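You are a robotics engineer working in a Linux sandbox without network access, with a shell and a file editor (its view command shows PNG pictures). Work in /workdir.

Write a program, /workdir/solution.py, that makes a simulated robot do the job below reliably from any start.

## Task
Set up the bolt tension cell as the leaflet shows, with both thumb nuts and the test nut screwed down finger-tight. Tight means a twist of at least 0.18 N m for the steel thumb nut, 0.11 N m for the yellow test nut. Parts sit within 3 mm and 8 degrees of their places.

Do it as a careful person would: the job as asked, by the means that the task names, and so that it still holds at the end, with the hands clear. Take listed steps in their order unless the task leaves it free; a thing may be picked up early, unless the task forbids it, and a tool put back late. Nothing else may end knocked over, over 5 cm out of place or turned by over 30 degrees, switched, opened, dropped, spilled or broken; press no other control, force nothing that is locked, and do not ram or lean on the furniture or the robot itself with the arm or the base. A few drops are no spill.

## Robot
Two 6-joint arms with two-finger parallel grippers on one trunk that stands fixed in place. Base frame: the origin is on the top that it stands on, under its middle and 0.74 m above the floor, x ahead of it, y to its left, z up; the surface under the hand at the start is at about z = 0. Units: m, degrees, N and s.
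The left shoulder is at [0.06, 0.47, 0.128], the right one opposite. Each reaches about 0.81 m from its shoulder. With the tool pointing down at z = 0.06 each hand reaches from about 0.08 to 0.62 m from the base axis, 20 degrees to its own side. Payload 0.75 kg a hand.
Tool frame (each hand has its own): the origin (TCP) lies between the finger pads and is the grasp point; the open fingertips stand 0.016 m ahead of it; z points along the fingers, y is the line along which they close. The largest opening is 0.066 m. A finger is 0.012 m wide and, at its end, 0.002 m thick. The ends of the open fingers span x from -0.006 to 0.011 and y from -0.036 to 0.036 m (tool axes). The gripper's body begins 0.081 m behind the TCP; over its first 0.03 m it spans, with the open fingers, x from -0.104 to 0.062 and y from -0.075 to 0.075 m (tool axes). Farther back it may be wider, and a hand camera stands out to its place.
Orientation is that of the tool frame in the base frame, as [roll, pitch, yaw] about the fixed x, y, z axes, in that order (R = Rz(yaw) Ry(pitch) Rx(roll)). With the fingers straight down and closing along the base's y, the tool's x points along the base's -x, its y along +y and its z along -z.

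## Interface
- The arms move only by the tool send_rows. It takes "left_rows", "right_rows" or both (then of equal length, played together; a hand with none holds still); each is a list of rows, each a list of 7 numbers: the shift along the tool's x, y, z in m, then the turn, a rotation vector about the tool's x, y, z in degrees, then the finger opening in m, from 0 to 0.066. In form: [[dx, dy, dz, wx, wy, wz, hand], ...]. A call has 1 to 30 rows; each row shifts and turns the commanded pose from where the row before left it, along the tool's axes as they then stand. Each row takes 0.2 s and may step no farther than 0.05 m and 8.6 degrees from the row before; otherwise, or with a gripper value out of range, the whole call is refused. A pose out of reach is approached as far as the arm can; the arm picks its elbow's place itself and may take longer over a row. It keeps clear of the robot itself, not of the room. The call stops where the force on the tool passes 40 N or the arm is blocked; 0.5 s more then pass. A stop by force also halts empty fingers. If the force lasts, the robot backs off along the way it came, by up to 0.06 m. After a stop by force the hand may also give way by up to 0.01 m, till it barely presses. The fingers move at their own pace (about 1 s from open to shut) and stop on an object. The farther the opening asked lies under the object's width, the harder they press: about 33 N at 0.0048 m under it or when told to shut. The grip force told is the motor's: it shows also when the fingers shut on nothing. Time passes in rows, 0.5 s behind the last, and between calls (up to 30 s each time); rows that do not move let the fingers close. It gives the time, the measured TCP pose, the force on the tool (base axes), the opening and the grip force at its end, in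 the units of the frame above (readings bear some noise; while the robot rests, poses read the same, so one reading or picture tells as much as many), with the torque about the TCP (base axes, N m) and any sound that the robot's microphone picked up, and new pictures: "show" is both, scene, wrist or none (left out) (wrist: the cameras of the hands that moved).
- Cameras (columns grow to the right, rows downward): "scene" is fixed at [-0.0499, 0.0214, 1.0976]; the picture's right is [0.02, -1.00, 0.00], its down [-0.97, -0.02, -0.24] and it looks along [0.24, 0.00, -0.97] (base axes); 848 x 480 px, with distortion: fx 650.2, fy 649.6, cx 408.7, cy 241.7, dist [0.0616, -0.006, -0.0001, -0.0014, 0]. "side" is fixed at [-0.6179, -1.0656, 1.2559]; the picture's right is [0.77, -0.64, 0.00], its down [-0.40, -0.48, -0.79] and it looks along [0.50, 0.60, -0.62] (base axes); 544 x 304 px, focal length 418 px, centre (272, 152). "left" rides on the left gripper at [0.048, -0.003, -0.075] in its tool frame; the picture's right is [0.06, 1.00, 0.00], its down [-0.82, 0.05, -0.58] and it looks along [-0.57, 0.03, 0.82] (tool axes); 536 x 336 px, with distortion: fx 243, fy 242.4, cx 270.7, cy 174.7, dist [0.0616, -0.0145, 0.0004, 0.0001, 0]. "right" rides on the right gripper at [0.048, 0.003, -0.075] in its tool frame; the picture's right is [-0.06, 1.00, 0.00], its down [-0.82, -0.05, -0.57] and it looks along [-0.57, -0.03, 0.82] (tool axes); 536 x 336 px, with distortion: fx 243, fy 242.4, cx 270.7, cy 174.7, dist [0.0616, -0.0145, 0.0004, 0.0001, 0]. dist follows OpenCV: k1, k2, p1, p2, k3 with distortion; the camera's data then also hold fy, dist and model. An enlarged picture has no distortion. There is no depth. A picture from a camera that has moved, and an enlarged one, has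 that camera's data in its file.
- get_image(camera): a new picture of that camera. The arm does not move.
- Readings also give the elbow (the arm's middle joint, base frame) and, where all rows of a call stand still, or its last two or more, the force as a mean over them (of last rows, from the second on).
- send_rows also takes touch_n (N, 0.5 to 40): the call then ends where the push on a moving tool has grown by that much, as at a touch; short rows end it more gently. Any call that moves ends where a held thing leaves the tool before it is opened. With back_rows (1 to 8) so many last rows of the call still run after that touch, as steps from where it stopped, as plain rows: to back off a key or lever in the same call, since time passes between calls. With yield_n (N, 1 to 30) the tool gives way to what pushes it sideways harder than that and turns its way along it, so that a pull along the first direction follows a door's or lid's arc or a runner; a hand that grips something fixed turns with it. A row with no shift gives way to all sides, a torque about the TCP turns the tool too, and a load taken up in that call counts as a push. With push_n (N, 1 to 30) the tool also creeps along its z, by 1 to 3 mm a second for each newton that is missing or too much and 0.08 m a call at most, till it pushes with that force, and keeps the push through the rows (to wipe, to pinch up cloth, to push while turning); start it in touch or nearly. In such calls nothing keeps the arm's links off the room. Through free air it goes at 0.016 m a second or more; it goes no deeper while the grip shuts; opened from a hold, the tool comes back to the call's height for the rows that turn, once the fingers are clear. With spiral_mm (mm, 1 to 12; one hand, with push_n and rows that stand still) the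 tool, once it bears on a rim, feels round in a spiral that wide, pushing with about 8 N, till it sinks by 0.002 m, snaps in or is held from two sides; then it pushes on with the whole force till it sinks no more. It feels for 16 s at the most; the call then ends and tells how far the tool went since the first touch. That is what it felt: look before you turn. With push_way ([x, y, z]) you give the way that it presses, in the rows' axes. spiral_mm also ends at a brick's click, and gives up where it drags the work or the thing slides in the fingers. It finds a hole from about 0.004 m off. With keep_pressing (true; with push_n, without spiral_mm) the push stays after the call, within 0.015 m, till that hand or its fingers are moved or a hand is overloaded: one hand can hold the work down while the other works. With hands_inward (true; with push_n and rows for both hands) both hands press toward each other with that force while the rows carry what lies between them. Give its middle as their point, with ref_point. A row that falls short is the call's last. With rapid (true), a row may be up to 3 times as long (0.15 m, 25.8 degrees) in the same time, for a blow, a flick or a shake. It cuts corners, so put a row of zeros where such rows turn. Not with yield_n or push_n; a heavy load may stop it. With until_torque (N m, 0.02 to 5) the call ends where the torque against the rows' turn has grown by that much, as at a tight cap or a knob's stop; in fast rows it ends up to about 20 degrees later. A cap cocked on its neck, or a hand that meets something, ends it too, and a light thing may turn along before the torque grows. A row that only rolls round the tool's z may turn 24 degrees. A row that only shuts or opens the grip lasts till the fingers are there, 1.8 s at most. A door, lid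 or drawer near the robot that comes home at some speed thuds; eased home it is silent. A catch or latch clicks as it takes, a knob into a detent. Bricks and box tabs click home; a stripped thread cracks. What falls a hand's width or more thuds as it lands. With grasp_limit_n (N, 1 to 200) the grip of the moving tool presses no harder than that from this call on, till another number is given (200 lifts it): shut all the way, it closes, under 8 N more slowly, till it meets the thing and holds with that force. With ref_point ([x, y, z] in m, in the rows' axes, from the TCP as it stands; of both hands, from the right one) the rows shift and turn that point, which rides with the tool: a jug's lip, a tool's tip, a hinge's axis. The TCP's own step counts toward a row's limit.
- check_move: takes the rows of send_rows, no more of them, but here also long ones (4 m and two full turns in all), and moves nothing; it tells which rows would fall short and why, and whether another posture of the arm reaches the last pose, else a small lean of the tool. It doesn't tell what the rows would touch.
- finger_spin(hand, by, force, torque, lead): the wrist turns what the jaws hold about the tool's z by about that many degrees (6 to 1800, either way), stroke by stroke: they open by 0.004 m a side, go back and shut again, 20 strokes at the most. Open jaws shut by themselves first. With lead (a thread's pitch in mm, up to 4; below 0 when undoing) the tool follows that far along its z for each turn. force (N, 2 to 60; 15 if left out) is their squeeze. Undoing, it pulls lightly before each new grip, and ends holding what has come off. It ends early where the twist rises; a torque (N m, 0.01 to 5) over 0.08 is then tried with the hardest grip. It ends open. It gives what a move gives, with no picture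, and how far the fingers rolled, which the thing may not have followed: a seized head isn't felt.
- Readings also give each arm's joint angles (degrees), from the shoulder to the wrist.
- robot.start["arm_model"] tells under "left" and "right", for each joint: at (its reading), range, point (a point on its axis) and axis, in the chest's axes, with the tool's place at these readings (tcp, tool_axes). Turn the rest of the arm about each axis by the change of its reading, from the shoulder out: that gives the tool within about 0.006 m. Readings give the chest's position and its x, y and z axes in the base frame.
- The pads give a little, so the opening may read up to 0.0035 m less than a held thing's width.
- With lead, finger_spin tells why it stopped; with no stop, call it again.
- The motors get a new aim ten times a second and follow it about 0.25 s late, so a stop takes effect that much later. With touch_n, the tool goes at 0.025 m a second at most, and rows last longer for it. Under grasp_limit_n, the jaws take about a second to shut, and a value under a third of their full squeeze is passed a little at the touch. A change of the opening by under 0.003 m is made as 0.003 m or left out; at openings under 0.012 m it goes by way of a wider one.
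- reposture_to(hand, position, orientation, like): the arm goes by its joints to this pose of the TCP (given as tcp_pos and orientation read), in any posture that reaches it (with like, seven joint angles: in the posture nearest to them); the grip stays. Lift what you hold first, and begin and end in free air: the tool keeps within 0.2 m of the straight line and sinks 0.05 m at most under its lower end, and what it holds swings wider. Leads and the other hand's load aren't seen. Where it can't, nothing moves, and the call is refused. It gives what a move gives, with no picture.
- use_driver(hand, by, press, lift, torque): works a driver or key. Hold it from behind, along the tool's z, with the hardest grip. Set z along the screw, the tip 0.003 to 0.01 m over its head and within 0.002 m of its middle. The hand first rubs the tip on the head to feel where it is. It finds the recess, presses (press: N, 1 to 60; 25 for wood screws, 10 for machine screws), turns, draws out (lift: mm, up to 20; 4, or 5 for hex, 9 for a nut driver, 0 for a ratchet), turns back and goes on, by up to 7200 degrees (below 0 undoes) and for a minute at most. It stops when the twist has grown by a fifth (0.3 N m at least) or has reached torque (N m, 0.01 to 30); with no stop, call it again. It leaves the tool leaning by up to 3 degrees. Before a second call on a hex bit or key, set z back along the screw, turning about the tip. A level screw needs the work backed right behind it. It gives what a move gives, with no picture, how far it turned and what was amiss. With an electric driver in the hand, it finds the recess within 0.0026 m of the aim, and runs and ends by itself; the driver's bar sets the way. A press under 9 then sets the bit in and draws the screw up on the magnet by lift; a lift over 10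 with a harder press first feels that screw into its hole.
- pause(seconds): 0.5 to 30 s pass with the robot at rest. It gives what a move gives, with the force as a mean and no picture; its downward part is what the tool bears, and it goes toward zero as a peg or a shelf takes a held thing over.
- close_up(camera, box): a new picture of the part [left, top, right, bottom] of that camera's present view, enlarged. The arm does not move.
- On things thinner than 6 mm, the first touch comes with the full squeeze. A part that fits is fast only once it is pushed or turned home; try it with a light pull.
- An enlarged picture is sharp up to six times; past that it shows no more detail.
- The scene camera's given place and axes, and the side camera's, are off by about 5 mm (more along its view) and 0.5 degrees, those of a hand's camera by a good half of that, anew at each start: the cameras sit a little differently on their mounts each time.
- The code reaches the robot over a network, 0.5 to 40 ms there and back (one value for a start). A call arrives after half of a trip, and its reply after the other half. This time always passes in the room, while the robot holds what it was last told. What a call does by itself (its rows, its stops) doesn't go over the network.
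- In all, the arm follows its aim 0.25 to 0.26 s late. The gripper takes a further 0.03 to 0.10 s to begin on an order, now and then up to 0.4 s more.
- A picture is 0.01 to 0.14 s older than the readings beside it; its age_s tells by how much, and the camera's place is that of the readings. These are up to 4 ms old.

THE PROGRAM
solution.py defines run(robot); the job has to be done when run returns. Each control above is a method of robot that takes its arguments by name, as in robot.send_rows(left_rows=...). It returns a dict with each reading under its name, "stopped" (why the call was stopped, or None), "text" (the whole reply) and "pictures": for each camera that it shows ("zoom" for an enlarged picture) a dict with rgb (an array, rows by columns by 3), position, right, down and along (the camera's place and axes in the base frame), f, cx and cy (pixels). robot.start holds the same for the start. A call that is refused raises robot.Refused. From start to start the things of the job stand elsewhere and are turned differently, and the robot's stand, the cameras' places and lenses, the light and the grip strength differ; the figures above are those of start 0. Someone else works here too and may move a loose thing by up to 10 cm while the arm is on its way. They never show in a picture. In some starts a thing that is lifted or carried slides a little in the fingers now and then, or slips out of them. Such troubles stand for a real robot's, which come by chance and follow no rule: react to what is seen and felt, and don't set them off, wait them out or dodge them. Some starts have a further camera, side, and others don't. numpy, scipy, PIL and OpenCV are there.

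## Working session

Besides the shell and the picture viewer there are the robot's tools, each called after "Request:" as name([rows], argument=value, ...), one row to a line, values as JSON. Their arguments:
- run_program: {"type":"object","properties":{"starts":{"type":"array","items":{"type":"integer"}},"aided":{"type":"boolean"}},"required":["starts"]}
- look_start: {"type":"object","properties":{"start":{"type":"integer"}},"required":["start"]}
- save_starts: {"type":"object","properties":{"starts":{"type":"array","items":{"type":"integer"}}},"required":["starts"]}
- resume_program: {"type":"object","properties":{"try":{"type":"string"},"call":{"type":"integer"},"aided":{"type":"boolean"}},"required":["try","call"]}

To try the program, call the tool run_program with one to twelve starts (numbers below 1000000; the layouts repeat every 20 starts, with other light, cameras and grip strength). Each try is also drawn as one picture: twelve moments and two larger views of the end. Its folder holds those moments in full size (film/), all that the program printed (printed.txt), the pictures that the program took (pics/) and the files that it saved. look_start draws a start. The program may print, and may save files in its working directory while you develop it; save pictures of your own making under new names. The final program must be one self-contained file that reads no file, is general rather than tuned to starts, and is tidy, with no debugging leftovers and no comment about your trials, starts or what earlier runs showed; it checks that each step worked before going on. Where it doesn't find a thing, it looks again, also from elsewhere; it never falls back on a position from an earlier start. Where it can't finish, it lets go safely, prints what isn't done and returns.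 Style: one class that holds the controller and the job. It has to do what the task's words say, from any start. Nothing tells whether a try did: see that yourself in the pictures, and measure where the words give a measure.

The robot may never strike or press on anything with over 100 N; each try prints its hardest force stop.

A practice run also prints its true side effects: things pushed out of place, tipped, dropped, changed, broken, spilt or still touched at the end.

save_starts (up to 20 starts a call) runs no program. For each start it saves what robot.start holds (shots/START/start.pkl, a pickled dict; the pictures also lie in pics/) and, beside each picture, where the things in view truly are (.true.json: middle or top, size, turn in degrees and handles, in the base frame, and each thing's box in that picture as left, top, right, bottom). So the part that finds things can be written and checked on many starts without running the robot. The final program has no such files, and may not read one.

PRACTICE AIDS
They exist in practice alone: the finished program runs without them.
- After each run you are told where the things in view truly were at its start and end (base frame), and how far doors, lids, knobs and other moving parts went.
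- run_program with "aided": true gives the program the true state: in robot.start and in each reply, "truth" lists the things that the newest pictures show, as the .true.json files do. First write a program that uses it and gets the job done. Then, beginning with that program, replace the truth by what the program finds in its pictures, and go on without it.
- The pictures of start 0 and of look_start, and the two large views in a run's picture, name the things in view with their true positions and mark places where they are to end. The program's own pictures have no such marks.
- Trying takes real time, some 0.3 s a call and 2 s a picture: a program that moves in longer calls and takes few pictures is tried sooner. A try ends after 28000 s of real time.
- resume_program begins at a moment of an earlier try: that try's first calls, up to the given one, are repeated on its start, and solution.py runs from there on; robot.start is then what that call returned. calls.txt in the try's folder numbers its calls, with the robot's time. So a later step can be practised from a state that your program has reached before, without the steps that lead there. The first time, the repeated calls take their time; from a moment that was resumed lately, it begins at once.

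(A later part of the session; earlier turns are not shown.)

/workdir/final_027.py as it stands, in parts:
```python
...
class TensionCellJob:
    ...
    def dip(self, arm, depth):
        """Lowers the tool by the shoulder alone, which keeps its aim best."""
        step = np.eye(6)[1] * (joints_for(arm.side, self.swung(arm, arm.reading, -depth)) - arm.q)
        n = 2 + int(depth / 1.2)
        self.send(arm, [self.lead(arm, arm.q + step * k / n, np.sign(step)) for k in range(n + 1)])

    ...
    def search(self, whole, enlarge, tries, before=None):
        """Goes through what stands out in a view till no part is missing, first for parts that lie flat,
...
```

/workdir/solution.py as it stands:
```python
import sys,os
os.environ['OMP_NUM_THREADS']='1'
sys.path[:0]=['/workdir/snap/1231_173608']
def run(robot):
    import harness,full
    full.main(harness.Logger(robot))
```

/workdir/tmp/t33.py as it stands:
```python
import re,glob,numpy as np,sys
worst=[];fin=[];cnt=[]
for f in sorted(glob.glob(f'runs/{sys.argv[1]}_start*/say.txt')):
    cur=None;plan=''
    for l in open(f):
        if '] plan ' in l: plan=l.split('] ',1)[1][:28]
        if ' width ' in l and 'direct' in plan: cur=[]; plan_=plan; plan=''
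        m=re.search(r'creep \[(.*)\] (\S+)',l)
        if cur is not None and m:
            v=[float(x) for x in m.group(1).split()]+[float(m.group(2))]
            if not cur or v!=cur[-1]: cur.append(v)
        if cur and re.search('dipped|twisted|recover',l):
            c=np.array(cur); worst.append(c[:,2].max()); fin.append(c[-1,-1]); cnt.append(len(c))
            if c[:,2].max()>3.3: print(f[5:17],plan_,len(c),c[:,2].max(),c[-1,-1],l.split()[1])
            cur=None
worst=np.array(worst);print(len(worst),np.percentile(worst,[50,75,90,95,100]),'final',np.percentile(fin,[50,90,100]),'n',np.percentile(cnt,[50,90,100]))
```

Request:
run_program(starts=[180,184,186,189,191,194,195,197,198,199,208])

```text
start 180: the program ran to its end; ended at 1117 s after 705 calls; force stops 0; side effects: none; picture: runs/029_start180/film.png
truly, at the start (base frame, m): bolt head holder middle [0.168, 0.168, 0.019], turned 2.0 degrees; yellow test bolt middle [0.402, 0.067, 0.046], turned 132.0 degrees; load cell ring middle [0.403, 0.197, 0.023], turned -78.0 degrees; cell spacer sleeve middle [0.307, 0.167, 0.031], turned -9.0 degrees; cell spacer sleeve middle [0.276, -0.348, 0.031], turned 38.0 degrees; bearing plate middle [0.365, -0.235, 0.025], turned -90.0 degrees; brass bolt bush middle [0.402, 0.353, 0.024], turned 101.0 degrees; hardened washer middle [0.27, -0.185, 0.023], turned -90.0 degrees; steel thumb nut middle [0.244, 0.314, 0.02], turned -86.0 degrees; steel thumb nut middle [0.204, -0.161, 0.02], turned -172.0 degrees; yellow test nut middle [0.402, -0.419, 0.017], turned -136.0 degrees; tension cell base middle [0.31, -0.035, 0.05], turned -90.0 degrees; tension cell work board middle [0.31, -0.035, 0.013], turned -90.0 degrees; tension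 cell leaflet middle [0.545, -0.035, 0.133], turned -90.0 degrees
truly, at the end (base frame, m): bolt head holder middle [0.311, -0.035, 0.036], turned 88.0 degrees; yellow test bolt middle [0.311, -0.034, 0.075], turned 83.0 degrees; load cell ring middle [0.311, -0.034, 0.06], turned -111.0 degrees; cell spacer sleeve middle [0.311, 0.021, 0.053], turned -14.0 degrees; cell spacer sleeve middle [0.311, -0.089, 0.053], turned 69.0 degrees; bearing plate middle [0.31, -0.035, 0.076], turned -90.0 degrees; brass bolt bush middle [0.31, -0.035, 0.083], turned 52.0 degrees; hardened washer middle [0.311, -0.034, 0.097], turned -91.0 degrees; steel thumb nut middle [0.311, 0.02, 0.089], turned -93.0 degrees; steel thumb nut middle [0.31, -0.09, 0.089], turned -167.0 degrees; yellow test nut middle [0.311, -0.034, 0.104], turned 50.0 degrees; orange cloth middle [0.279, -0.532, 0.022], its own corners [[0.346, -0.505, 0.017], [0.326, -0.617, 0.022], [0.333, -0.561, 0.052], [0.242, -0.446, 0.001]], 22% lying open
The cell is built and its three nuts are tight.

start 184: the program ran to its end; ended at 1100 s after 691 calls; force stops 0; side effects: none; picture: runs/029_start184/film.png
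truly, at the start (base frame, m): bolt head holder middle [0.183, 0.247, 0.024], turned 65.0 degrees; yellow test bolt middle [0.403, -0.108, 0.046], turned -41.0 degrees; load cell ring middle [0.457, 0.219, 0.018], turned -178.0 degrees; cell spacer sleeve middle [0.209, 0.045, 0.031], turned 19.0 degrees; cell spacer sleeve middle [0.194, -0.194, 0.031], turned -157.0 degrees; bearing plate middle [0.365, -0.235, 0.025], turned -90.0 degrees; brass bolt bush middle [0.318, 0.34, 0.024], turned -30.0 degrees; hardened washer middle [0.27, -0.185, 0.023], turned -90.0 degrees; steel thumb nut middle [0.217, 0.301, 0.02], turned 86.0 degrees; steel thumb nut middle [0.187, -0.29, 0.02], turned -115.0 degrees; yellow test nut middle [0.402, -0.367, 0.017], turned -124.0 degrees; tension cell base middle [0.31, -0.035, 0.05], turned -90.0 degrees; tension cell work board middle [0.31, -0.035, 0.013], turned -90.0 degrees; tension cell leaflet middle [0.545, -0.035, 0.133], turned -90.0 degrees
truly, at the end (base frame, m): bolt head holder middle [0.311, -0.034, 0.036], turned 89.0 degrees; yellow test bolt middle [0.311, -0.034, 0.074], turned -37.0 degrees; load cell ring middle [0.31, -0.035, 0.059], turned -138.0 degrees; cell spacer sleeve middle [0.311, 0.021, 0.053], turned 30.0 degrees; cell spacer sleeve middle [0.31, -0.089, 0.053], turned -157.0 degrees; bearing plate middle [0.311, -0.035, 0.076], turned -90.0 degrees; brass bolt bush middle [0.311, -0.035, 0.082], turned -67.0 degrees; hardened washer middle [0.311, -0.034, 0.096], turned -85.0 degrees; steel thumb nut middle [0.311, 0.021, 0.089], turned 88.0 degrees; steel thumb nut middle [0.31, -0.089, 0.089], turned -97.0 degrees; yellow test nut middle [0.311, -0.034, 0.103], turned 54.0 degrees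; orange cloth middle [0.279, -0.532, 0.022], its own corners [[0.346, -0.505, 0.017], [0.326, -0.617, 0.022], [0.333, -0.561, 0.052], [0.242, -0.446, 0.001]], 22% lying open
The cell is built and its three nuts are tight.

start 186: the program ran to its end; ended at 1139 s after 733 calls; force stops 0; side effects: none; picture: runs/029_start186/film.png
truly, at the start (base frame, m): bolt head holder middle [0.261, 0.15, 0.024], turned 29.0 degrees; yellow test bolt middle [0.419, 0.174, 0.046], turned -24.0 degrees; load cell ring middle [0.456, 0.294, 0.018], turned -152.0 degrees; cell spacer sleeve middle [0.184, -0.002, 0.031], turned -116.0 degrees; cell spacer sleeve middle [0.188, -0.217, 0.031], turned -177.0 degrees; bearing plate middle [0.365, -0.235, 0.025], turned -90.0 degrees; brass bolt bush middle [0.337, 0.303, 0.024], turned 30.0 degrees; hardened washer middle [0.27, -0.185, 0.023], turned -90.0 degrees; steel thumb nut middle [0.255, 0.337, 0.02], turned 138.0 degrees; steel thumb nut middle [0.271, -0.142, 0.02], turned 167.0 degrees; yellow test nut middle [0.438, -0.391, 0.017], turned 33.0 degrees; tension cell base middle [0.31, -0.035, 0.05], turned -90.0 degrees; tension cell work board middle [0.31, -0.035, 0.013], turned -90.0 degrees; tension cell leaflet middle [0.545, -0.035, 0.133], turned -90.0 degrees
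truly, at the end (base frame, m): bolt head holder middle [0.311, -0.034, 0.036], turned 89.0 degrees; yellow test bolt middle [0.31, -0.034, 0.075], turned -37.0 degrees; load cell ring middle [0.311, -0.034, 0.06], turned 142.0 degrees; cell spacer sleeve middle [0.311, 0.02, 0.053], turned -98.0 degrees; cell spacer sleeve middle [0.311, -0.089, 0.053], turned 171.0 degrees; bearing plate middle [0.31, -0.035, 0.076], turned -90.0 degrees; brass bolt bush middle [0.31, -0.034, 0.083], turned -14.0 degrees; hardened washer middle [0.31, -0.034, 0.097], turned -95.0 degrees; steel thumb nut middle [0.311, 0.021, 0.089], turned 137.0 degrees; steel thumb nut middle [0.31, -0.089, 0.089], turned 177.0 degrees; yellow test nut middle [0.31, -0.034, 0.104], turned -129.0 degrees; orange cloth middle [0.279, -0.532, 0.022], its own corners [[0.346, -0.505, 0.017], [0.326, -0.617, 0.022], [0.333, -0.561, 0.052], [0.242, -0.446, 0.001]], 22% lying open
The cell is built and its three nuts are tight.

start 189: the program ran to its end; ended at 1236 s after 795 calls; force stops 0; side effects: none; picture: runs/029_start189/film.png
truly, at the start (base frame, m): bolt head holder middle [0.207, 0.076, 0.024], turned 91.0 degrees; yellow test bolt middle [0.386, 0.156, 0.046], turned 100.0 degrees; load cell ring middle [0.403, 0.293, 0.023], turned 8.0 degrees; cell spacer sleeve middle [0.219, 0.13, 0.031], turned 22.0 degrees; cell spacer sleeve middle [0.326, -0.245, 0.031], turned -164.0 degrees; bearing plate middle [0.365, -0.135, 0.025], turned -90.0 degrees; brass bolt bush middle [0.42, 0.392, 0.024], turned 61.0 degrees; hardened washer middle [0.27, -0.085, 0.023], turned -90.0 degrees; steel thumb nut middle [0.298, 0.437, 0.02], turned -156.0 degrees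; steel thumb nut middle [0.167, -0.1, 0.013], turned -90.0 degrees; yellow test nut middle [0.392, -0.349, 0.005], turned 158.0 degrees; tension cell base middle [0.31, 0.065, 0.05], turned -90.0 degrees; tension cell work board middle [0.31, 0.065, 0.013], turned -90.0 degrees; tension cell leaflet middle [0.545, 0.065, 0.133], turned -90.0 degrees; orange cloth middle [0.279, -0.432, 0.022], its own corners [[0.346, -0.405, 0.017], [0.326, -0.517, 0.022], [0.333, -0.461, 0.052], [0.242, -0.346, 0.001]], 22% lying open
truly, at the end (base frame, m): bolt head holder middle [0.311, 0.064, 0.036], turned 89.0 degrees; yellow test bolt middle [0.311, 0.064, 0.074], turned 83.0 degrees; load cell ring middle [0.311, 0.064, 0.059], turned -24.0 degrees; cell spacer sleeve middle [0.31, 0.119, 0.053], turned 37.0 degrees; bearing plate middle [0.311, 0.064, 0.076], turned -90.0 degrees; brass bolt bush middle [0.311, 0.064, 0.082], turned 10.0 degrees; hardened washer middle [0.311, 0.064, 0.096], turned -90.0 degrees; steel thumb nut middle [0.311, 0.119, 0.089], turned 171.0 degrees; steel thumb nut middle [0.311, 0.009, 0.089], turned 105.0 degrees; yellow test nut middle [0.311, 0.064, 0.103], turned -6.0 degrees; orange cloth middle [0.279, -0.432, 0.022], its own corners [[0.346, -0.405, 0.017], [0.326, -0.517, 0.022], [0.333, -0.461, 0.052], [0.242, -0.346, 0.001]], 22% lying open
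The cell is built and its three nuts are tight.

start 191: the program ran to its end; ended at 1139 s after 718 calls; force stops 0; side effects: none; picture: runs/029_start191/film.png
truly, at the start (base frame, m): bolt head holder middle [0.342, 0.248, 0.024], turned 167.0 degrees; yellow test bolt middle [0.416, -0.014, 0.046], turned -80.0 degrees; load cell ring middle [0.434, 0.296, 0.023], turned 79.0 degrees; cell spacer sleeve middle [0.229, 0.156, 0.031], turned 148.0 degrees; cell spacer sleeve middle [0.205, -0.197, 0.031], turned -14.0 degrees; bearing plate middle [0.365, -0.235, 0.025], turned -90.0 degrees; brass bolt bush middle [0.371, 0.358, 0.024], turned 151.0 degrees; hardened washer middle [0.27, -0.185, 0.023], turned -90.0 degrees; steel thumb nut middle [0.213, 0.275, 0.02], turned 76.0 degrees; steel thumb nut middle [0.249, -0.247, 0.02], turned -51.0 degrees; yellow test nut middle [0.423, -0.402, 0.017], turned -169.0 degrees; tension cell base middle [0.31, -0.035, 0.05], turned -90.0 degrees; tension cell work board middle [0.31, -0.035, 0.013], turned -90.0 degrees; tension cell leaflet middle [0.545, -0.035, 0.133], turned -90.0 degrees
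truly, at the end (base frame, m): bolt head holder middle [0.311, -0.034, 0.036], turned 89.0 degrees; yellow test bolt middle [0.311, -0.034, 0.074], turned -96.0 degrees; load cell ring middle [0.311, -0.034, 0.059], turned 37.0 degrees; cell spacer sleeve middle [0.311, 0.02, 0.053], turned 146.0 degrees; cell spacer sleeve middle [0.31, -0.09, 0.053], turned -14.0 degrees; bearing plate middle [0.311, -0.035, 0.076], turned -90.0 degrees; brass bolt bush middle [0.311, -0.035, 0.082], turned 118.0 degrees; hardened washer middle [0.311, -0.034, 0.096], turned -95.0 degrees; steel thumb nut middle [0.311, 0.021, 0.089], turned 82.0 degrees; steel thumb nut middle [0.31, -0.089, 0.089], turned 12.0 degrees; yellow test nut middle [0.311, -0.034, 0.103], turned -4.0 degrees; orange cloth middle [0.279, -0.532, 0.022], its own corners [[0.346, -0.505, 0.017], [0.326, -0.617, 0.022], [0.333, -0.561, 0.052], [0.242, -0.446, 0.001]], 22% lying open
The cell is built and its three nuts are tight.

start 194: the program ran to its end; ended at 1154 s after 728 calls; force stops 0; side effects: none; picture: runs/029_start194/film.png
truly, at the start (base frame, m): bolt head holder middle [0.295, 0.242, 0.024], turned 61.0 degrees; yellow test bolt middle [0.347, 0.254, 0.046], turned 75.0 degrees; load cell ring middle [0.427, 0.331, 0.023], turned 47.0 degrees; cell spacer sleeve middle [0.222, 0.213, 0.031], turned -113.0 degrees; cell spacer sleeve middle [0.221, -0.269, 0.031], turned -161.0 degrees; bearing plate middle [0.365, -0.135, 0.025], turned -90.0 degrees; brass bolt bush middle [0.377, 0.441, 0.024], turned -136.0 degrees; hardened washer middle [0.27, -0.085, 0.023], turned -90.0 degrees; steel thumb nut middle [0.274, 0.411, 0.02], turned 149.0 degrees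; steel thumb nut middle [0.187, -0.177, 0.02], turned 114.0 degrees; yellow test nut middle [0.413, -0.275, 0.017], turned 5.0 degrees; tension cell base middle [0.31, 0.065, 0.05], turned -90.0 degrees; tension cell work board middle [0.31, 0.065, 0.013], turned -90.0 degrees; tension cell leaflet middle [0.545, 0.065, 0.133], turned -90.0 degrees
truly, at the end (base frame, m): bolt head holder middle [0.31, 0.065, 0.036], turned 89.0 degrees; yellow test bolt middle [0.31, 0.065, 0.075], turned 23.0 degrees; load cell ring middle [0.31, 0.064, 0.06], turned -1.0 degrees; cell spacer sleeve middle [0.311, 0.12, 0.053], turned -117.0 degrees; cell spacer sleeve middle [0.31, 0.01, 0.053], turned -151.0 degrees; bearing plate middle [0.31, 0.064, 0.076], turned -90.0 degrees; brass bolt bush middle [0.31, 0.064, 0.083], turned 166.0 degrees; hardened washer middle [0.31, 0.064, 0.097], turned -79.0 degrees; steel thumb nut middle [0.31, 0.12, 0.089], turned 133.0 degrees; steel thumb nut middle [0.31, 0.01, 0.089], turned 131.0 degrees; yellow test nut middle [0.311, 0.065, 0.104], turned 174.0 degrees; orange cloth middle [0.279, -0.432, 0.022], its own corners [[0.346, -0.405, 0.017], [0.326, -0.517, 0.022], [0.333, -0.461, 0.052], [0.242, -0.346, 0.001]], 22% lying open
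The cell is built and its three nuts are tight.

start 195: the program ran to its end; ended at 1225 s after 739 calls; force stops 0; side effects: none; picture: runs/029_start195/film.png
truly, at the start (base frame, m): bolt head holder middle [0.155, 0.196, 0.014], turned 85.0 degrees; yellow test bolt middle [0.402, -0.041, 0.046], turned -169.0 degrees; load cell ring middle [0.378, 0.23, 0.023], turned 115.0 degrees; cell spacer sleeve middle [0.262, 0.085, 0.031], turned -151.0 degrees; cell spacer sleeve middle [0.197, -0.253, 0.031], turned 7.0 degrees; bearing plate middle [0.365, -0.235, 0.025], turned -90.0 degrees; brass bolt bush middle [0.439, 0.255, 0.024], turned 126.0 degrees; hardened washer middle [0.27, -0.185, 0.023], turned -90.0 degrees; steel thumb nut middle [0.288, 0.32, 0.02], turned -113.0 degrees; steel thumb nut middle [0.308, -0.39, 0.02], turned 107.0 degrees; yellow test nut middle [0.416, -0.276, 0.017], turned 112.0 degrees; tension cell base middle [0.31, -0.035, 0.05], turned -90.0 degrees; tension cell work board middle [0.31, -0.035, 0.013], turned -90.0 degrees; tension cell leaflet middle [0.545, -0.035, 0.133], turned -90.0 degrees
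truly, at the end (base frame, m): bolt head holder middle [0.31, -0.035, 0.036], turned -91.0 degrees; yellow test bolt middle [0.31, -0.035, 0.075], turned -157.0 degrees; load cell ring middle [0.31, -0.035, 0.06], turned 83.0 degrees; cell spacer sleeve middle [0.311, 0.019, 0.053], turned -151.0 degrees; cell spacer sleeve middle [0.31, -0.09, 0.053], turned 7.0 degrees; bearing plate middle [0.311, -0.035, 0.076], turned -90.0 degrees; brass bolt bush middle [0.311, -0.035, 0.083], turned 105.0 degrees; hardened washer middle [0.31, -0.035, 0.096], turned -80.0 degrees; steel thumb nut middle [0.311, 0.02, 0.089], turned -118.0 degrees; steel thumb nut middle [0.31, -0.09, 0.089], turned 170.0 degrees; yellow test nut middle [0.31, -0.034, 0.104], turned -134.0 degrees; orange cloth middle [0.279, -0.532, 0.022], its own corners [[0.346, -0.505, 0.017], [0.326, -0.617, 0.022], [0.333, -0.561, 0.052], [0.242, -0.446, 0.001]], 22% lying open
The cell is built and its three nuts are tight.

start 197: the program ran to its end; ended at 1239 s after 799 calls; force stops 0; side effects: none; picture: runs/029_start197/film.png
truly, at the start (base frame, m): bolt head holder middle [0.245, 0.255, 0.024], turned 66.0 degrees; yellow test bolt middle [0.384, -0.125, 0.046], turned -5.0 degrees; load cell ring middle [0.398, 0.219, 0.023], turned 85.0 degrees; cell spacer sleeve middle [0.29, 0.16, 0.031], turned -52.0 degrees; cell spacer sleeve middle [0.24, -0.369, 0.031], turned -149.0 degrees; bearing plate middle [0.365, -0.235, 0.025], turned -90.0 degrees; brass bolt bush middle [0.405, 0.322, 0.024], turned 116.0 degrees; hardened washer middle [0.27, -0.185, 0.023], turned -90.0 degrees; steel thumb nut middle [0.265, 0.345, 0.02], turned 16.0 degrees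; steel thumb nut middle [0.217, -0.28, 0.02], turned 51.0 degrees; yellow test nut middle [0.363, -0.382, 0.017], turned -154.0 degrees; tension cell base middle [0.31, -0.035, 0.05], turned -90.0 degrees; tension cell work board middle [0.31, -0.035, 0.013], turned -90.0 degrees; tension cell leaflet middle [0.549, -0.03, 0.133], turned -90.0 degrees
truly, at the end (base frame, m): bolt head holder middle [0.311, -0.035, 0.036], turned 89.0 degrees; yellow test bolt middle [0.311, -0.035, 0.074], turned 23.0 degrees; load cell ring middle [0.31, -0.035, 0.059], turned 80.0 degrees; cell spacer sleeve middle [0.311, 0.02, 0.053], turned -53.0 degrees; cell spacer sleeve middle [0.31, -0.089, 0.053], turned -119.0 degrees; bearing plate middle [0.311, -0.035, 0.076], turned -90.0 degrees; brass bolt bush middle [0.311, -0.035, 0.082], turned 78.0 degrees; hardened washer middle [0.311, -0.035, 0.096], turned -88.0 degrees; steel thumb nut middle [0.311, 0.02, 0.089], turned 10.0 degrees; steel thumb nut middle [0.311, -0.09, 0.089], turned 98.0 degrees; yellow test nut middle [0.31, -0.035, 0.103], turned 53.0 degrees; orange cloth middle [0.279, -0.532, 0.022], its own corners [[0.346, -0.505, 0.017], [0.326, -0.617, 0.022], [0.333, -0.561, 0.052], [0.242, -0.446, 0.001]], 22% lying open
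ring: the left arm stopped: stopped in row 8 (left hand): the held thing left the tool; the commanded pose is now the measured one
thumb nut: the right arm stopped: stopped in row 6 (right hand): the held thing left the tool; the commanded pose is now the measured one
The cell is built and its three nuts are tight.

start 198: the program ran to its end; ended at 1286 s after 786 calls; force stops 0; side effects: none; picture: runs/029_start198/film.png
truly, at the start (base frame, m): bolt head holder middle [0.213, -0.015, 0.024], turned 162.0 degrees; yellow test bolt middle [0.399, 0.001, 0.046], turned -42.0 degrees; load cell ring middle [0.452, 0.217, 0.019], turned -4.0 degrees; cell spacer sleeve middle [0.312, 0.164, 0.031], turned -19.0 degrees; cell spacer sleeve middle [0.218, -0.215, 0.031], turned -35.0 degrees; bearing plate middle [0.365, -0.235, 0.025], turned -90.0 degrees; brass bolt bush middle [0.333, 0.353, 0.024], turned -179.0 degrees; hardened washer middle [0.27, -0.185, 0.023], turned -90.0 degrees; steel thumb nut middle [0.28, 0.294, 0.02], turned -153.0 degrees; steel thumb nut middle [0.189, -0.295, 0.02], turned -151.0 degrees; yellow test nut middle [0.454, -0.298, 0.009], turned 89.0 degrees; tension cell base middle [0.31, -0.035, 0.05], turned -90.0 degrees; tension cell work board middle [0.31, -0.035, 0.013], turned -90.0 degrees; tension cell leaflet middle [0.545, -0.035, 0.133], turned -90.0 degrees
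truly, at the end (base frame, m): bolt head holder middle [0.311, -0.035, 0.036], turned -91.0 degrees; yellow test bolt middle [0.311, -0.035, 0.075], turned -36.0 degrees; load cell ring middle [0.311, -0.034, 0.059], turned -29.0 degrees; cell spacer sleeve middle [0.311, 0.02, 0.053], turned -21.0 degrees; cell spacer sleeve middle [0.31, -0.09, 0.053], turned -34.0 degrees; bearing plate middle [0.31, -0.035, 0.076], turned -90.0 degrees; brass bolt bush middle [0.31, -0.035, 0.082], turned 142.0 degrees; hardened washer middle [0.31, -0.034, 0.096], turned -93.0 degrees; steel thumb nut middle [0.311, 0.02, 0.089], turned -154.0 degrees; steel thumb nut middle [0.311, -0.09, 0.089], turned -131.0 degrees; yellow test nut middle [0.31, -0.034, 0.103], turned 114.0 degrees; orange cloth middle [0.279, -0.532, 0.022], its own corners [[0.346, -0.505, 0.017], [0.326, -0.617, 0.022], [0.333, -0.561, 0.052], [0.242, -0.446, 0.001]], 22% lying open
holder: the right arm stopped: stopped in row 7 (right hand): the held thing left the tool; the commanded pose is now the measured one
ring: the ring is not where it was expected
The cell is built and its three nuts are tight.

start 199: the program ran to its end; ended at 1317 s after 839 calls; force stops 0; side effects: none; picture: runs/029_start199/film.png
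truly, at the start (base frame, m): bolt head holder middle [0.188, -0.012, 0.024], turned 28.0 degrees; yellow test bolt middle [0.387, -0.005, 0.046], turned 53.0 degrees; load cell ring middle [0.418, 0.175, 0.023], turned -74.0 degrees; cell spacer sleeve middle [0.187, -0.071, 0.031], turned -139.0 degrees; cell spacer sleeve middle [0.266, -0.19, 0.031], turned 145.0 degrees; bearing plate middle [0.365, -0.285, 0.025], turned -90.0 degrees; brass bolt bush middle [0.472, 0.245, 0.011], turned 91.0 degrees; hardened washer middle [0.27, -0.235, 0.023], turned -90.0 degrees; steel thumb nut middle [0.268, 0.24, 0.02], turned -166.0 degrees; steel thumb nut middle [0.203, -0.235, 0.02], turned 52.0 degrees; yellow test nut middle [0.45, -0.388, 0.009], turned -92.0 degrees; tension cell base middle [0.31, -0.085, 0.05], turned -90.0 degrees; tension cell work board middle [0.31, -0.085, 0.013], turned -90.0 degrees; tension cell leaflet middle [0.547, -0.091, 0.133], turned -90.0 degrees
truly, at the end (base frame, m): bolt head holder middle [0.31, -0.084, 0.036], turned 89.0 degrees; yellow test bolt middle [0.311, -0.084, 0.075], turned 23.0 degrees; load cell ring middle [0.31, -0.084, 0.06], turned -120.0 degrees; cell spacer sleeve middle [0.311, -0.029, 0.053], turned -154.0 degrees; cell spacer sleeve middle [0.31, -0.14, 0.053], turned 148.0 degrees; bearing plate middle [0.31, -0.085, 0.076], turned -90.0 degrees; brass bolt bush middle [0.31, -0.085, 0.083], turned 163.0 degrees; hardened washer middle [0.311, -0.085, 0.097], turned -73.0 degrees; steel thumb nut middle [0.31, -0.029, 0.089], turned 170.0 degrees; steel thumb nut middle [0.31, -0.139, 0.089], turned 53.0 degrees; yellow test nut middle [0.311, -0.084, 0.104], turned 47.0 degrees; orange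 cloth middle [0.279, -0.582, 0.022], its own corners [[0.346, -0.555, 0.017], [0.326, -0.667, 0.022], [0.333, -0.611, 0.052], [0.242, -0.496, 0.001]], 22% lying open
thumb nut: the thumb nut is not where it was expected
The cell is built and its three nuts are tight.

start 208: the program ran to its end; ended at 1186 s after 780 calls; force stops 0; side effects: none; picture: runs/029_start208/film.png
truly, at the start (base frame, m): bolt head holder middle [0.251, 0.094, 0.024], turned -95.0 degrees; yellow test bolt middle [0.42, 0.034, 0.046], turned -101.0 degrees; load cell ring middle [0.348, 0.364, 0.023], turned -107.0 degrees; cell spacer sleeve middle [0.157, 0.095, 0.009], turned -90.0 degrees; cell spacer sleeve middle [0.219, -0.323, 0.031], turned -50.0 degrees; bearing plate middle [0.365, -0.235, 0.025], turned -90.0 degrees; brass bolt bush middle [0.4, 0.208, 0.024], turned 108.0 degrees; hardened washer middle [0.27, -0.185, 0.023], turned -90.0 degrees; steel thumb nut middle [0.254, 0.288, 0.02], turned -167.0 degrees; steel thumb nut middle [0.212, -0.223, 0.02], turned 23.0 degrees; yellow test nut middle [0.36, -0.419, 0.017], turned 143.0 degrees; tension cell base middle [0.31, -0.035, 0.05], turned -90.0 degrees; tension cell work board middle [0.31, -0.035, 0.013], turned -90.0 degrees; tension cell leaflet middle [0.548, -0.056, 0.133], turned -91.0 degrees
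truly, at the end (base frame, m): bolt head holder middle [0.311, -0.034, 0.036], turned -91.0 degrees; yellow test bolt middle [0.311, -0.034, 0.074], turned -96.0 degrees; load cell ring middle [0.31, -0.035, 0.059], turned -168.0 degrees; cell spacer sleeve middle [0.311, 0.021, 0.053], turned 111.0 degrees; cell spacer sleeve middle [0.311, -0.09, 0.053], turned -37.0 degrees; bearing plate middle [0.311, -0.035, 0.076], turned -90.0 degrees; brass bolt bush middle [0.311, -0.035, 0.082], turned 75.0 degrees; hardened washer middle [0.311, -0.034, 0.096], turned -86.0 degrees; steel thumb nut middle [0.311, 0.02, 0.089], turned -163.0 degrees; steel thumb nut middle [0.311, -0.09, 0.089], turned 36.0 degrees; yellow test nut middle [0.311, -0.034, 0.103], turned -5.0 degrees; orange cloth middle [0.279, -0.532, 0.022], its own corners [[0.346, -0.505, 0.017], [0.326, -0.617, 0.022], [0.333, -0.561, 0.052], [0.242, -0.446, 0.001]], 22% lying open
ring: the left arm stopped: stopped in row 6 (left hand): the held thing left the tool; the commanded pose is now the measured one
The cell is built and its three nuts are tight.
```

```bash
cd /workdir && cp final_027.py solution.py && for r in 028 029; do echo == $r; ./py tmp/t33.py $r; done; cat > tmp/t38.py <<'E'
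import re,glob,sys,numpy as np
for run in sys.argv[1:]:
    gm=[];pk=[];strokes=[];pushed=0;wig=0;n=0;dip=[]
    for f in sorted(glob.glob(f'runs/{run}_start*/say.txt')):
        n+=1;s=0;w=[]
        for l in open(f):
            m=re.search(r'grasp miss \[(.*)\]',l)
            if m: gm.append([float(x) for x in m.group(1).split()])
            m=re.search(r'dipped \[(.*)\]',l)
            if m: dip.append([float(x) for x in m.group(1).split()])
            if '  pushed [' in l: pushed+=1
            if 'wiggled' in l: wig+=1
            if 'twisted' in l: s+=1
            m=re.search(r'wrung (\S+) (\S+)',l)
            if m: w.append(float(m.group(2)))
            if '] ' in l and ' tight [' in l: pk.append((max(w),len(w))); strokes.append(s); s=0; w=[]
    gm=np.abs(gm);dip=np.array(dip)
    print(run,n,'grasp xy',np.percentile(np.hypot(gm[:,0],gm[:,1]),[50,90,100]).round(2),'dip xy',np.percentile(np.hypot(dip[:,0],dip[:,1]),[50,90,100]).round(2),'pushed',pushed,'wig',wig,'strokes',np.percentile(strokes,[50,100]))
    print(' peaks',np.array(pk)[:,0].reshape(-1,3).T.round(2))
E
./py tmp/t38.py 028 029
```

```text
== 028
028_start171 plan plate direct right 0.13 16 4.29 0.86 dipped
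028_start171 plan bush direct left 0.61 [ 20 4.18 2.2 dipped
028_start172 plan thumb nut direct right  20 4.03 1.01 twisted
028_start173 plan thumb nut direct right  6 3.42 0.75 !!
028_start174 plan thumb nut direct right  20 4.62 2.56 !!
028_start175 plan ring direct left 0.87 [ 10 3.57 0.57 dipped
028_start177 plan ring direct left 0.43 [ 6 4.2 0.55 dipped
028_start177 plan thumb nut direct right  20 3.61 0.9 twisted
123 [0.92  1.905 2.882 3.555 4.62 ] final [0.58 0.84 2.56] n [ 4.  13.4 20. ]
== 029
029_start180 plan ring direct left 0.4 [- 5 4.42 0.35 dipped
029_start184 plan plate direct right 0.13 5 3.82 0.34 dipped
029_start189 plan plate direct right 1.41 5 3.65 0.74 dipped
029_start191 plan holder direct left 0.46 4 5.93 0.58 dipped
029_start194 plan plate direct right 1.42 17 3.42 0.31 dipped
029_start195 plan ring direct left 0.91 [ 13 3.42 0.62 dipped
029_start198 plan plate direct right 0.12 8 4.9 0.48 dipped
029_start199 plan ring direct left 1.71 [ 8 3.39 0.43 dipped
124 [0.755  1.93   2.791  3.4155 5.93  ] final [0.575 0.83  0.9  ] n [ 4. 10. 19.]
028 12 grasp xy [0.51 0.91 7.72] dip xy [0.66 1.24 4.29] pushed 17 wig 10 strokes [8. 9.]
 peaks [[0.3  0.3  0.34 0.29 0.28 0.28 0.34 0.27 0.29 0.25]
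 [0.25 0.29 0.3  0.3  0.3  0.28 0.28 0.28 0.28 0.26]
 [0.22 0.22 0.22 0.26 0.23 0.24 0.23 0.24 0.23 0.22]]
029 11 grasp xy [0.47 0.82 1.33] dip xy [0.66 1.26 1.68] pushed 20 wig 12 strokes [8. 8.]
 peaks [[0.32 0.29 0.27 0.32 0.27 0.28 0.28 0.29 0.25 0.29 0.32]
 [0.28 0.32 0.23 0.28 0.24 0.3  0.28 0.29 0.29 0.34 0.29]
 [0.26 0.22 0.22 0.24 0.22 0.24 0.24 0.23 0.22 0.24 0.21]]
```

View /workdir/runs/029_start189/film.png

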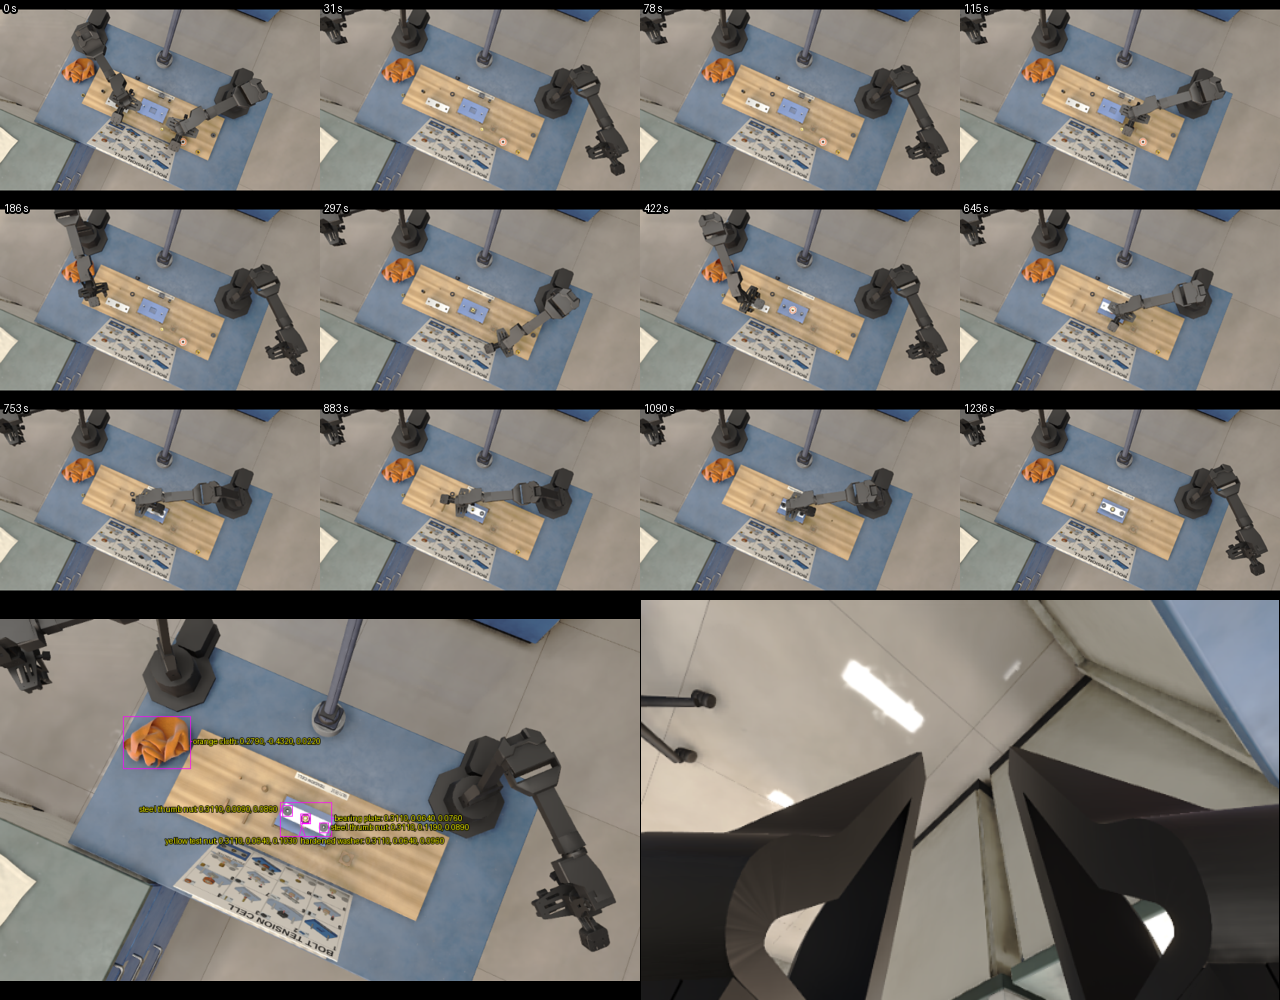

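```bash
cd /workdir && grep -n -B8 -A22 '!! recover' runs/029_start198/say.txt | cut -c1-170 | sed -n 1,110p | grep -v creep | grep -v ' blob' | grep -v still; echo ------; grep ' found' runs/029_start199/say.txt | cut -c1-120; grep -B6 '!! recover' runs/029_start199/say.txt | cut -c1-170; echo -----; grep 'released' runs/029_start189/say.txt | cut -c1-140; cat tmp/t28.py; cat dev/show.py
```

```text
51-[81]   rival 0.7 13.5 13.4 0
52-[84]   look right 0.74 1635 [ 0.14  0.02 -0.4  -0.01 -0.21  0.02] [0.1  0.21 0.07 0.1  0.12 0.04]
53-[84]   inspect holder 0.7 [-0.    0.01 -0.02  0.05 -0.04 -0.01]
57-[86]  grasp miss [ 0.17  0.66  0.99  0.   -0.27  0.96]
58-[87]  width 27.900000000000002 28
59:[89] !! recover  None
60-[89] == checkpoint recover t 175.9 cpu 66
61-[95] board [310.12 -31.75   0.  ] (0.8048079631464236, 873)
--
149-[187] == checkpoint ring t 311.7 cpu 99
150-[187] plan ring direct left 1.29 [-31.44  31.06  83.34  -2.    68.68 -30.51] [-63.97  31.02  77.47   1.65  51.56  -4.59] [310.27 -31.78  59.  ]
151-[191]   look left 0.84 1570 [-0.17 -0.07 -0.36 -0.02  0.04  0.07] [0.35 0.7  0.68 0.2  0.26 0.05]
152-[191]   inspect ring 0.83 [-0.    0.    0.02 -0.    0.01 -0.  ]
153-[191]   rival 0.74 18.6 22.0 24
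154-[194]   look left 0.09 1673 [ 0.26 -0.18  0.04  0.    0.03  0.01] [0.27 0.67 0.67 0.23 0.27 0.06]
155-[194]   look left 0.1 1663 [ 0.29 -1.22 -0.07  0.    0.04  0.  ] [0.27 1.48 0.7  0.24 0.27 0.07]
156-[194]   inspect ring 0.02 [-1.3   0.34 -0.07 -0.64 -2.63  0.13]
157:[194] !! recover  None
158-[194] == checkpoint recover t 322.8 cpu 103
159-[199] board [310.3  -31.88   0.  ] (0.7988246505396467, 873)
171-[210]  found ring [529.32 225.98  11.  ] 0 0.87
172-[210] plan ring direct left 2.03 [ -20.     36.24   78.28  -21.67   59.94 -100.82] [ -56.75   38.12   65.19  -19.18   68.59 -110.78] [310.27 -31.78  59.  ]
173-[215]   look left 0.89 1203 [-0.39 -0.27 -0.49  0.19 -0.06  0.17] [0.38 0.71 0.17 0.16 0.2  0.12]
174-[215]   inspect ring 0.89 [ 0.01 -0.01  0.02 -0.04  0.02 -0.07]
175-[215]   rival 0.48 7.8 21.7 0
176-[218]   look left 0.89 1345 [-0.36 -0.12  0.33  0.11 -0.02  0.05] [0.33 0.69 0.15 0.17 0.18 0.17]
177-[218]   inspect ring 0.88 [ 0.   -0.   -0.   -0.01  0.02 -0.  ]
------
[6]  found thumb nut [277.59 240.34  19.55] 0 0.79
[7]  found bush [481.06 245.68  10.96] 90 0.77
[9]  found sleeve [ 276.68 -189.9    30.5 ] 0 0.91
[10]  found washer [ 280.95 -234.91   23.  ] 0 0.88
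[14]  found thumb nut [ 213.79 -235.03   19.55] 0 0.81
[18]  found ring [427.8  175.75  23.  ] 0 0.85
[19]  found sleeve [197.26 -70.92  30.5 ] 0 0.72
[20]  found plate [ 375.97 -284.67   25.  ] 0 0.87
[21]  found holder [198.08 -11.89  24.  ] 0 0.67
[22]  found bolt [397.28  -4.41  45.8 ] 0 0.78
[23]  found test nut [ 461.58 -387.9     9.  ] 90 0.65
[317]  found thumb nut [216.46   6.03  19.55] 0 0.79
[333]  found thumb nut [281.01  75.94  19.55] 0 0.8
[356]  found thumb nut [216.01 -25.52  19.54] 0 0.8
[614]  found bush [216.82   6.26  24.  ] 0 0.77
[726]  found test nut [214.51 -55.71  17.3 ] 0 0.65
[317]  found thumb nut [216.46   6.03  19.55] 0 0.79
[317] plan thumb nut direct right 0.0 [71.8  34.98 75.93  0.01 69.06 -0.27] [59.38 33.33 65.17 -0.   81.5  -0.77] [320.38 -30.    88.55]
[323]   look right 0.38 1039 [ 0.23  0.16 -0.1  -0.03 -0.09  0.02] [0.16 0.07 0.12 0.05 0.14 0.03]
[323]   look right 0.38 1039 [ 0.25  0.16 -0.1  -0.03 -0.07  0.03] [0.16 0.07 0.12 0.06 0.15 0.03]
[323]   inspect thumb nut -0.01 [ 0.39  0.01 -0.   -0.01  0.01  0.  ]
[323]   rival -0.0 -6.0 -6.2 19
[323] !! recover  None
-----
[170]  released holder [  -0.26    0.26   35.97   -0.      0.02 -179.96]
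[196]  released bolt [ -0.59  -0.    73.8   -0.01  -0.05 120.08]
[223]  released ring [-0.15  0.76 59.    0.03  0.07 60.12]
[254]  released sleeve [-54.76  -0.63  52.52   0.04   0.13 105.07]
[287]  released sleeve [ 54.41   0.63  52.5   -0.02   0.2  104.78]
[319]  released plate [  -0.46   -0.11   75.97   -0.1     0.02 -179.82]
[361]  released thumb nut [ -54.75   -0.03   94.82    1.13   -0.26 -104.21]
[465]  released thumb nut [118.72 -74.78  19.57  -0.08  -0.05 -44.19]
[496]  released thumb nut [  54.87   -0.03   94.71   -0.19    1.13 -170.73]
[616]  released bush [ 0.44 -0.06 82.    0.02  0.03 44.12]
[656]  released washer [ -0.66   0.03  96.     0.02   0.02 105.04]
[682]  released test nut [  91.24 -104.5    17.44    0.04   -0.01  154.39]
[722]  released test nut [  0.34   0.5  110.54  -0.16  -0.26  42.79]
import sys,glob,json,cv2,numpy as np,os
def sheet(run,lo,hi,out,cols=4,every=1):
    fs=[f for f in sorted(glob.glob(f'runs/{run}/pics/*.png')) if lo<=int(os.path.basename(f).split('_')[0])<=hi][::every]
    ims=[]
    for f in fs:
        im=cv2.resize(cv2.imread(f),(400,250)); cv2.putText(im,os.path.basename(f)[:4],(4,18),0,.6,(0,255,255),2); ims.append(im)
    while len(ims)%cols: ims.append(np.zeros_like(ims[0]))
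    cv2.imwrite(out,np.vstack([np.hstack(ims[i:i+cols]) for i in range(0,len(ims),cols)])); print(len(fs))
if __name__=='__main__':
    sheet(sys.argv[1],int(sys.argv[2]),int(sys.argv[3]),sys.argv[4],4,int(sys.argv[5]) if len(sys.argv)>5 else 1)
from harness import *
import sys
# show.py run n[,n..] [raw] [cols]
run=sys.argv[1]; ims=[]
for tok in sys.argv[2].split(','):
    n,_,k=tok.partition(':')
    r,vs,bs=load_look(f'runs/{run}/log/look_{int(n):04d}.pkl')
    for v in (vs if not k else [vs[int(k)]]): ims.append(v.rgb if 'raw' in sys.argv else draw(v,bs))
mont(ims,3)
```

```bash
cd /workdir && cd dev && ../py show.py 029_start198 191,194 2>&1 | tail -2; cd .. && ls tmp/a.png || true; sed -n 186,197p runs/029_start198/calls.txt; cat py
```

```text
python3.13: can't open file '/workdir/show.py': [Errno 2] No such file or directory
186 311.7 s close_up
187 311.8 s close_up
188 318.7 s send_rows
189 319.4 s reposture_to
190 319.5 s close_up
191 319.5 s close_up
192 322.8 s send_rows
193 322.8 s close_up
194 322.9 s close_up
195 325.9 s reposture_to
196 327.0 s send_rows
197 329.6 s send_rows
#!/bin/bash
rm -f /workdir/tmp/a.png
cd /workdir; PYTHONPATH=/workdir/dev:/workdir/src:$PYTHONPATH OMP_NUM_THREADS=1 OPENBLAS_NUM_THREADS=1 exec python3 "$@"ls: cannot access 'tmp/a.png': No such file or directory
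```

```bash
cd /workdir && ./py dev/show.py 029_start198 191,194,215 2>&1 | tail -2
```

```text
(no output)
```

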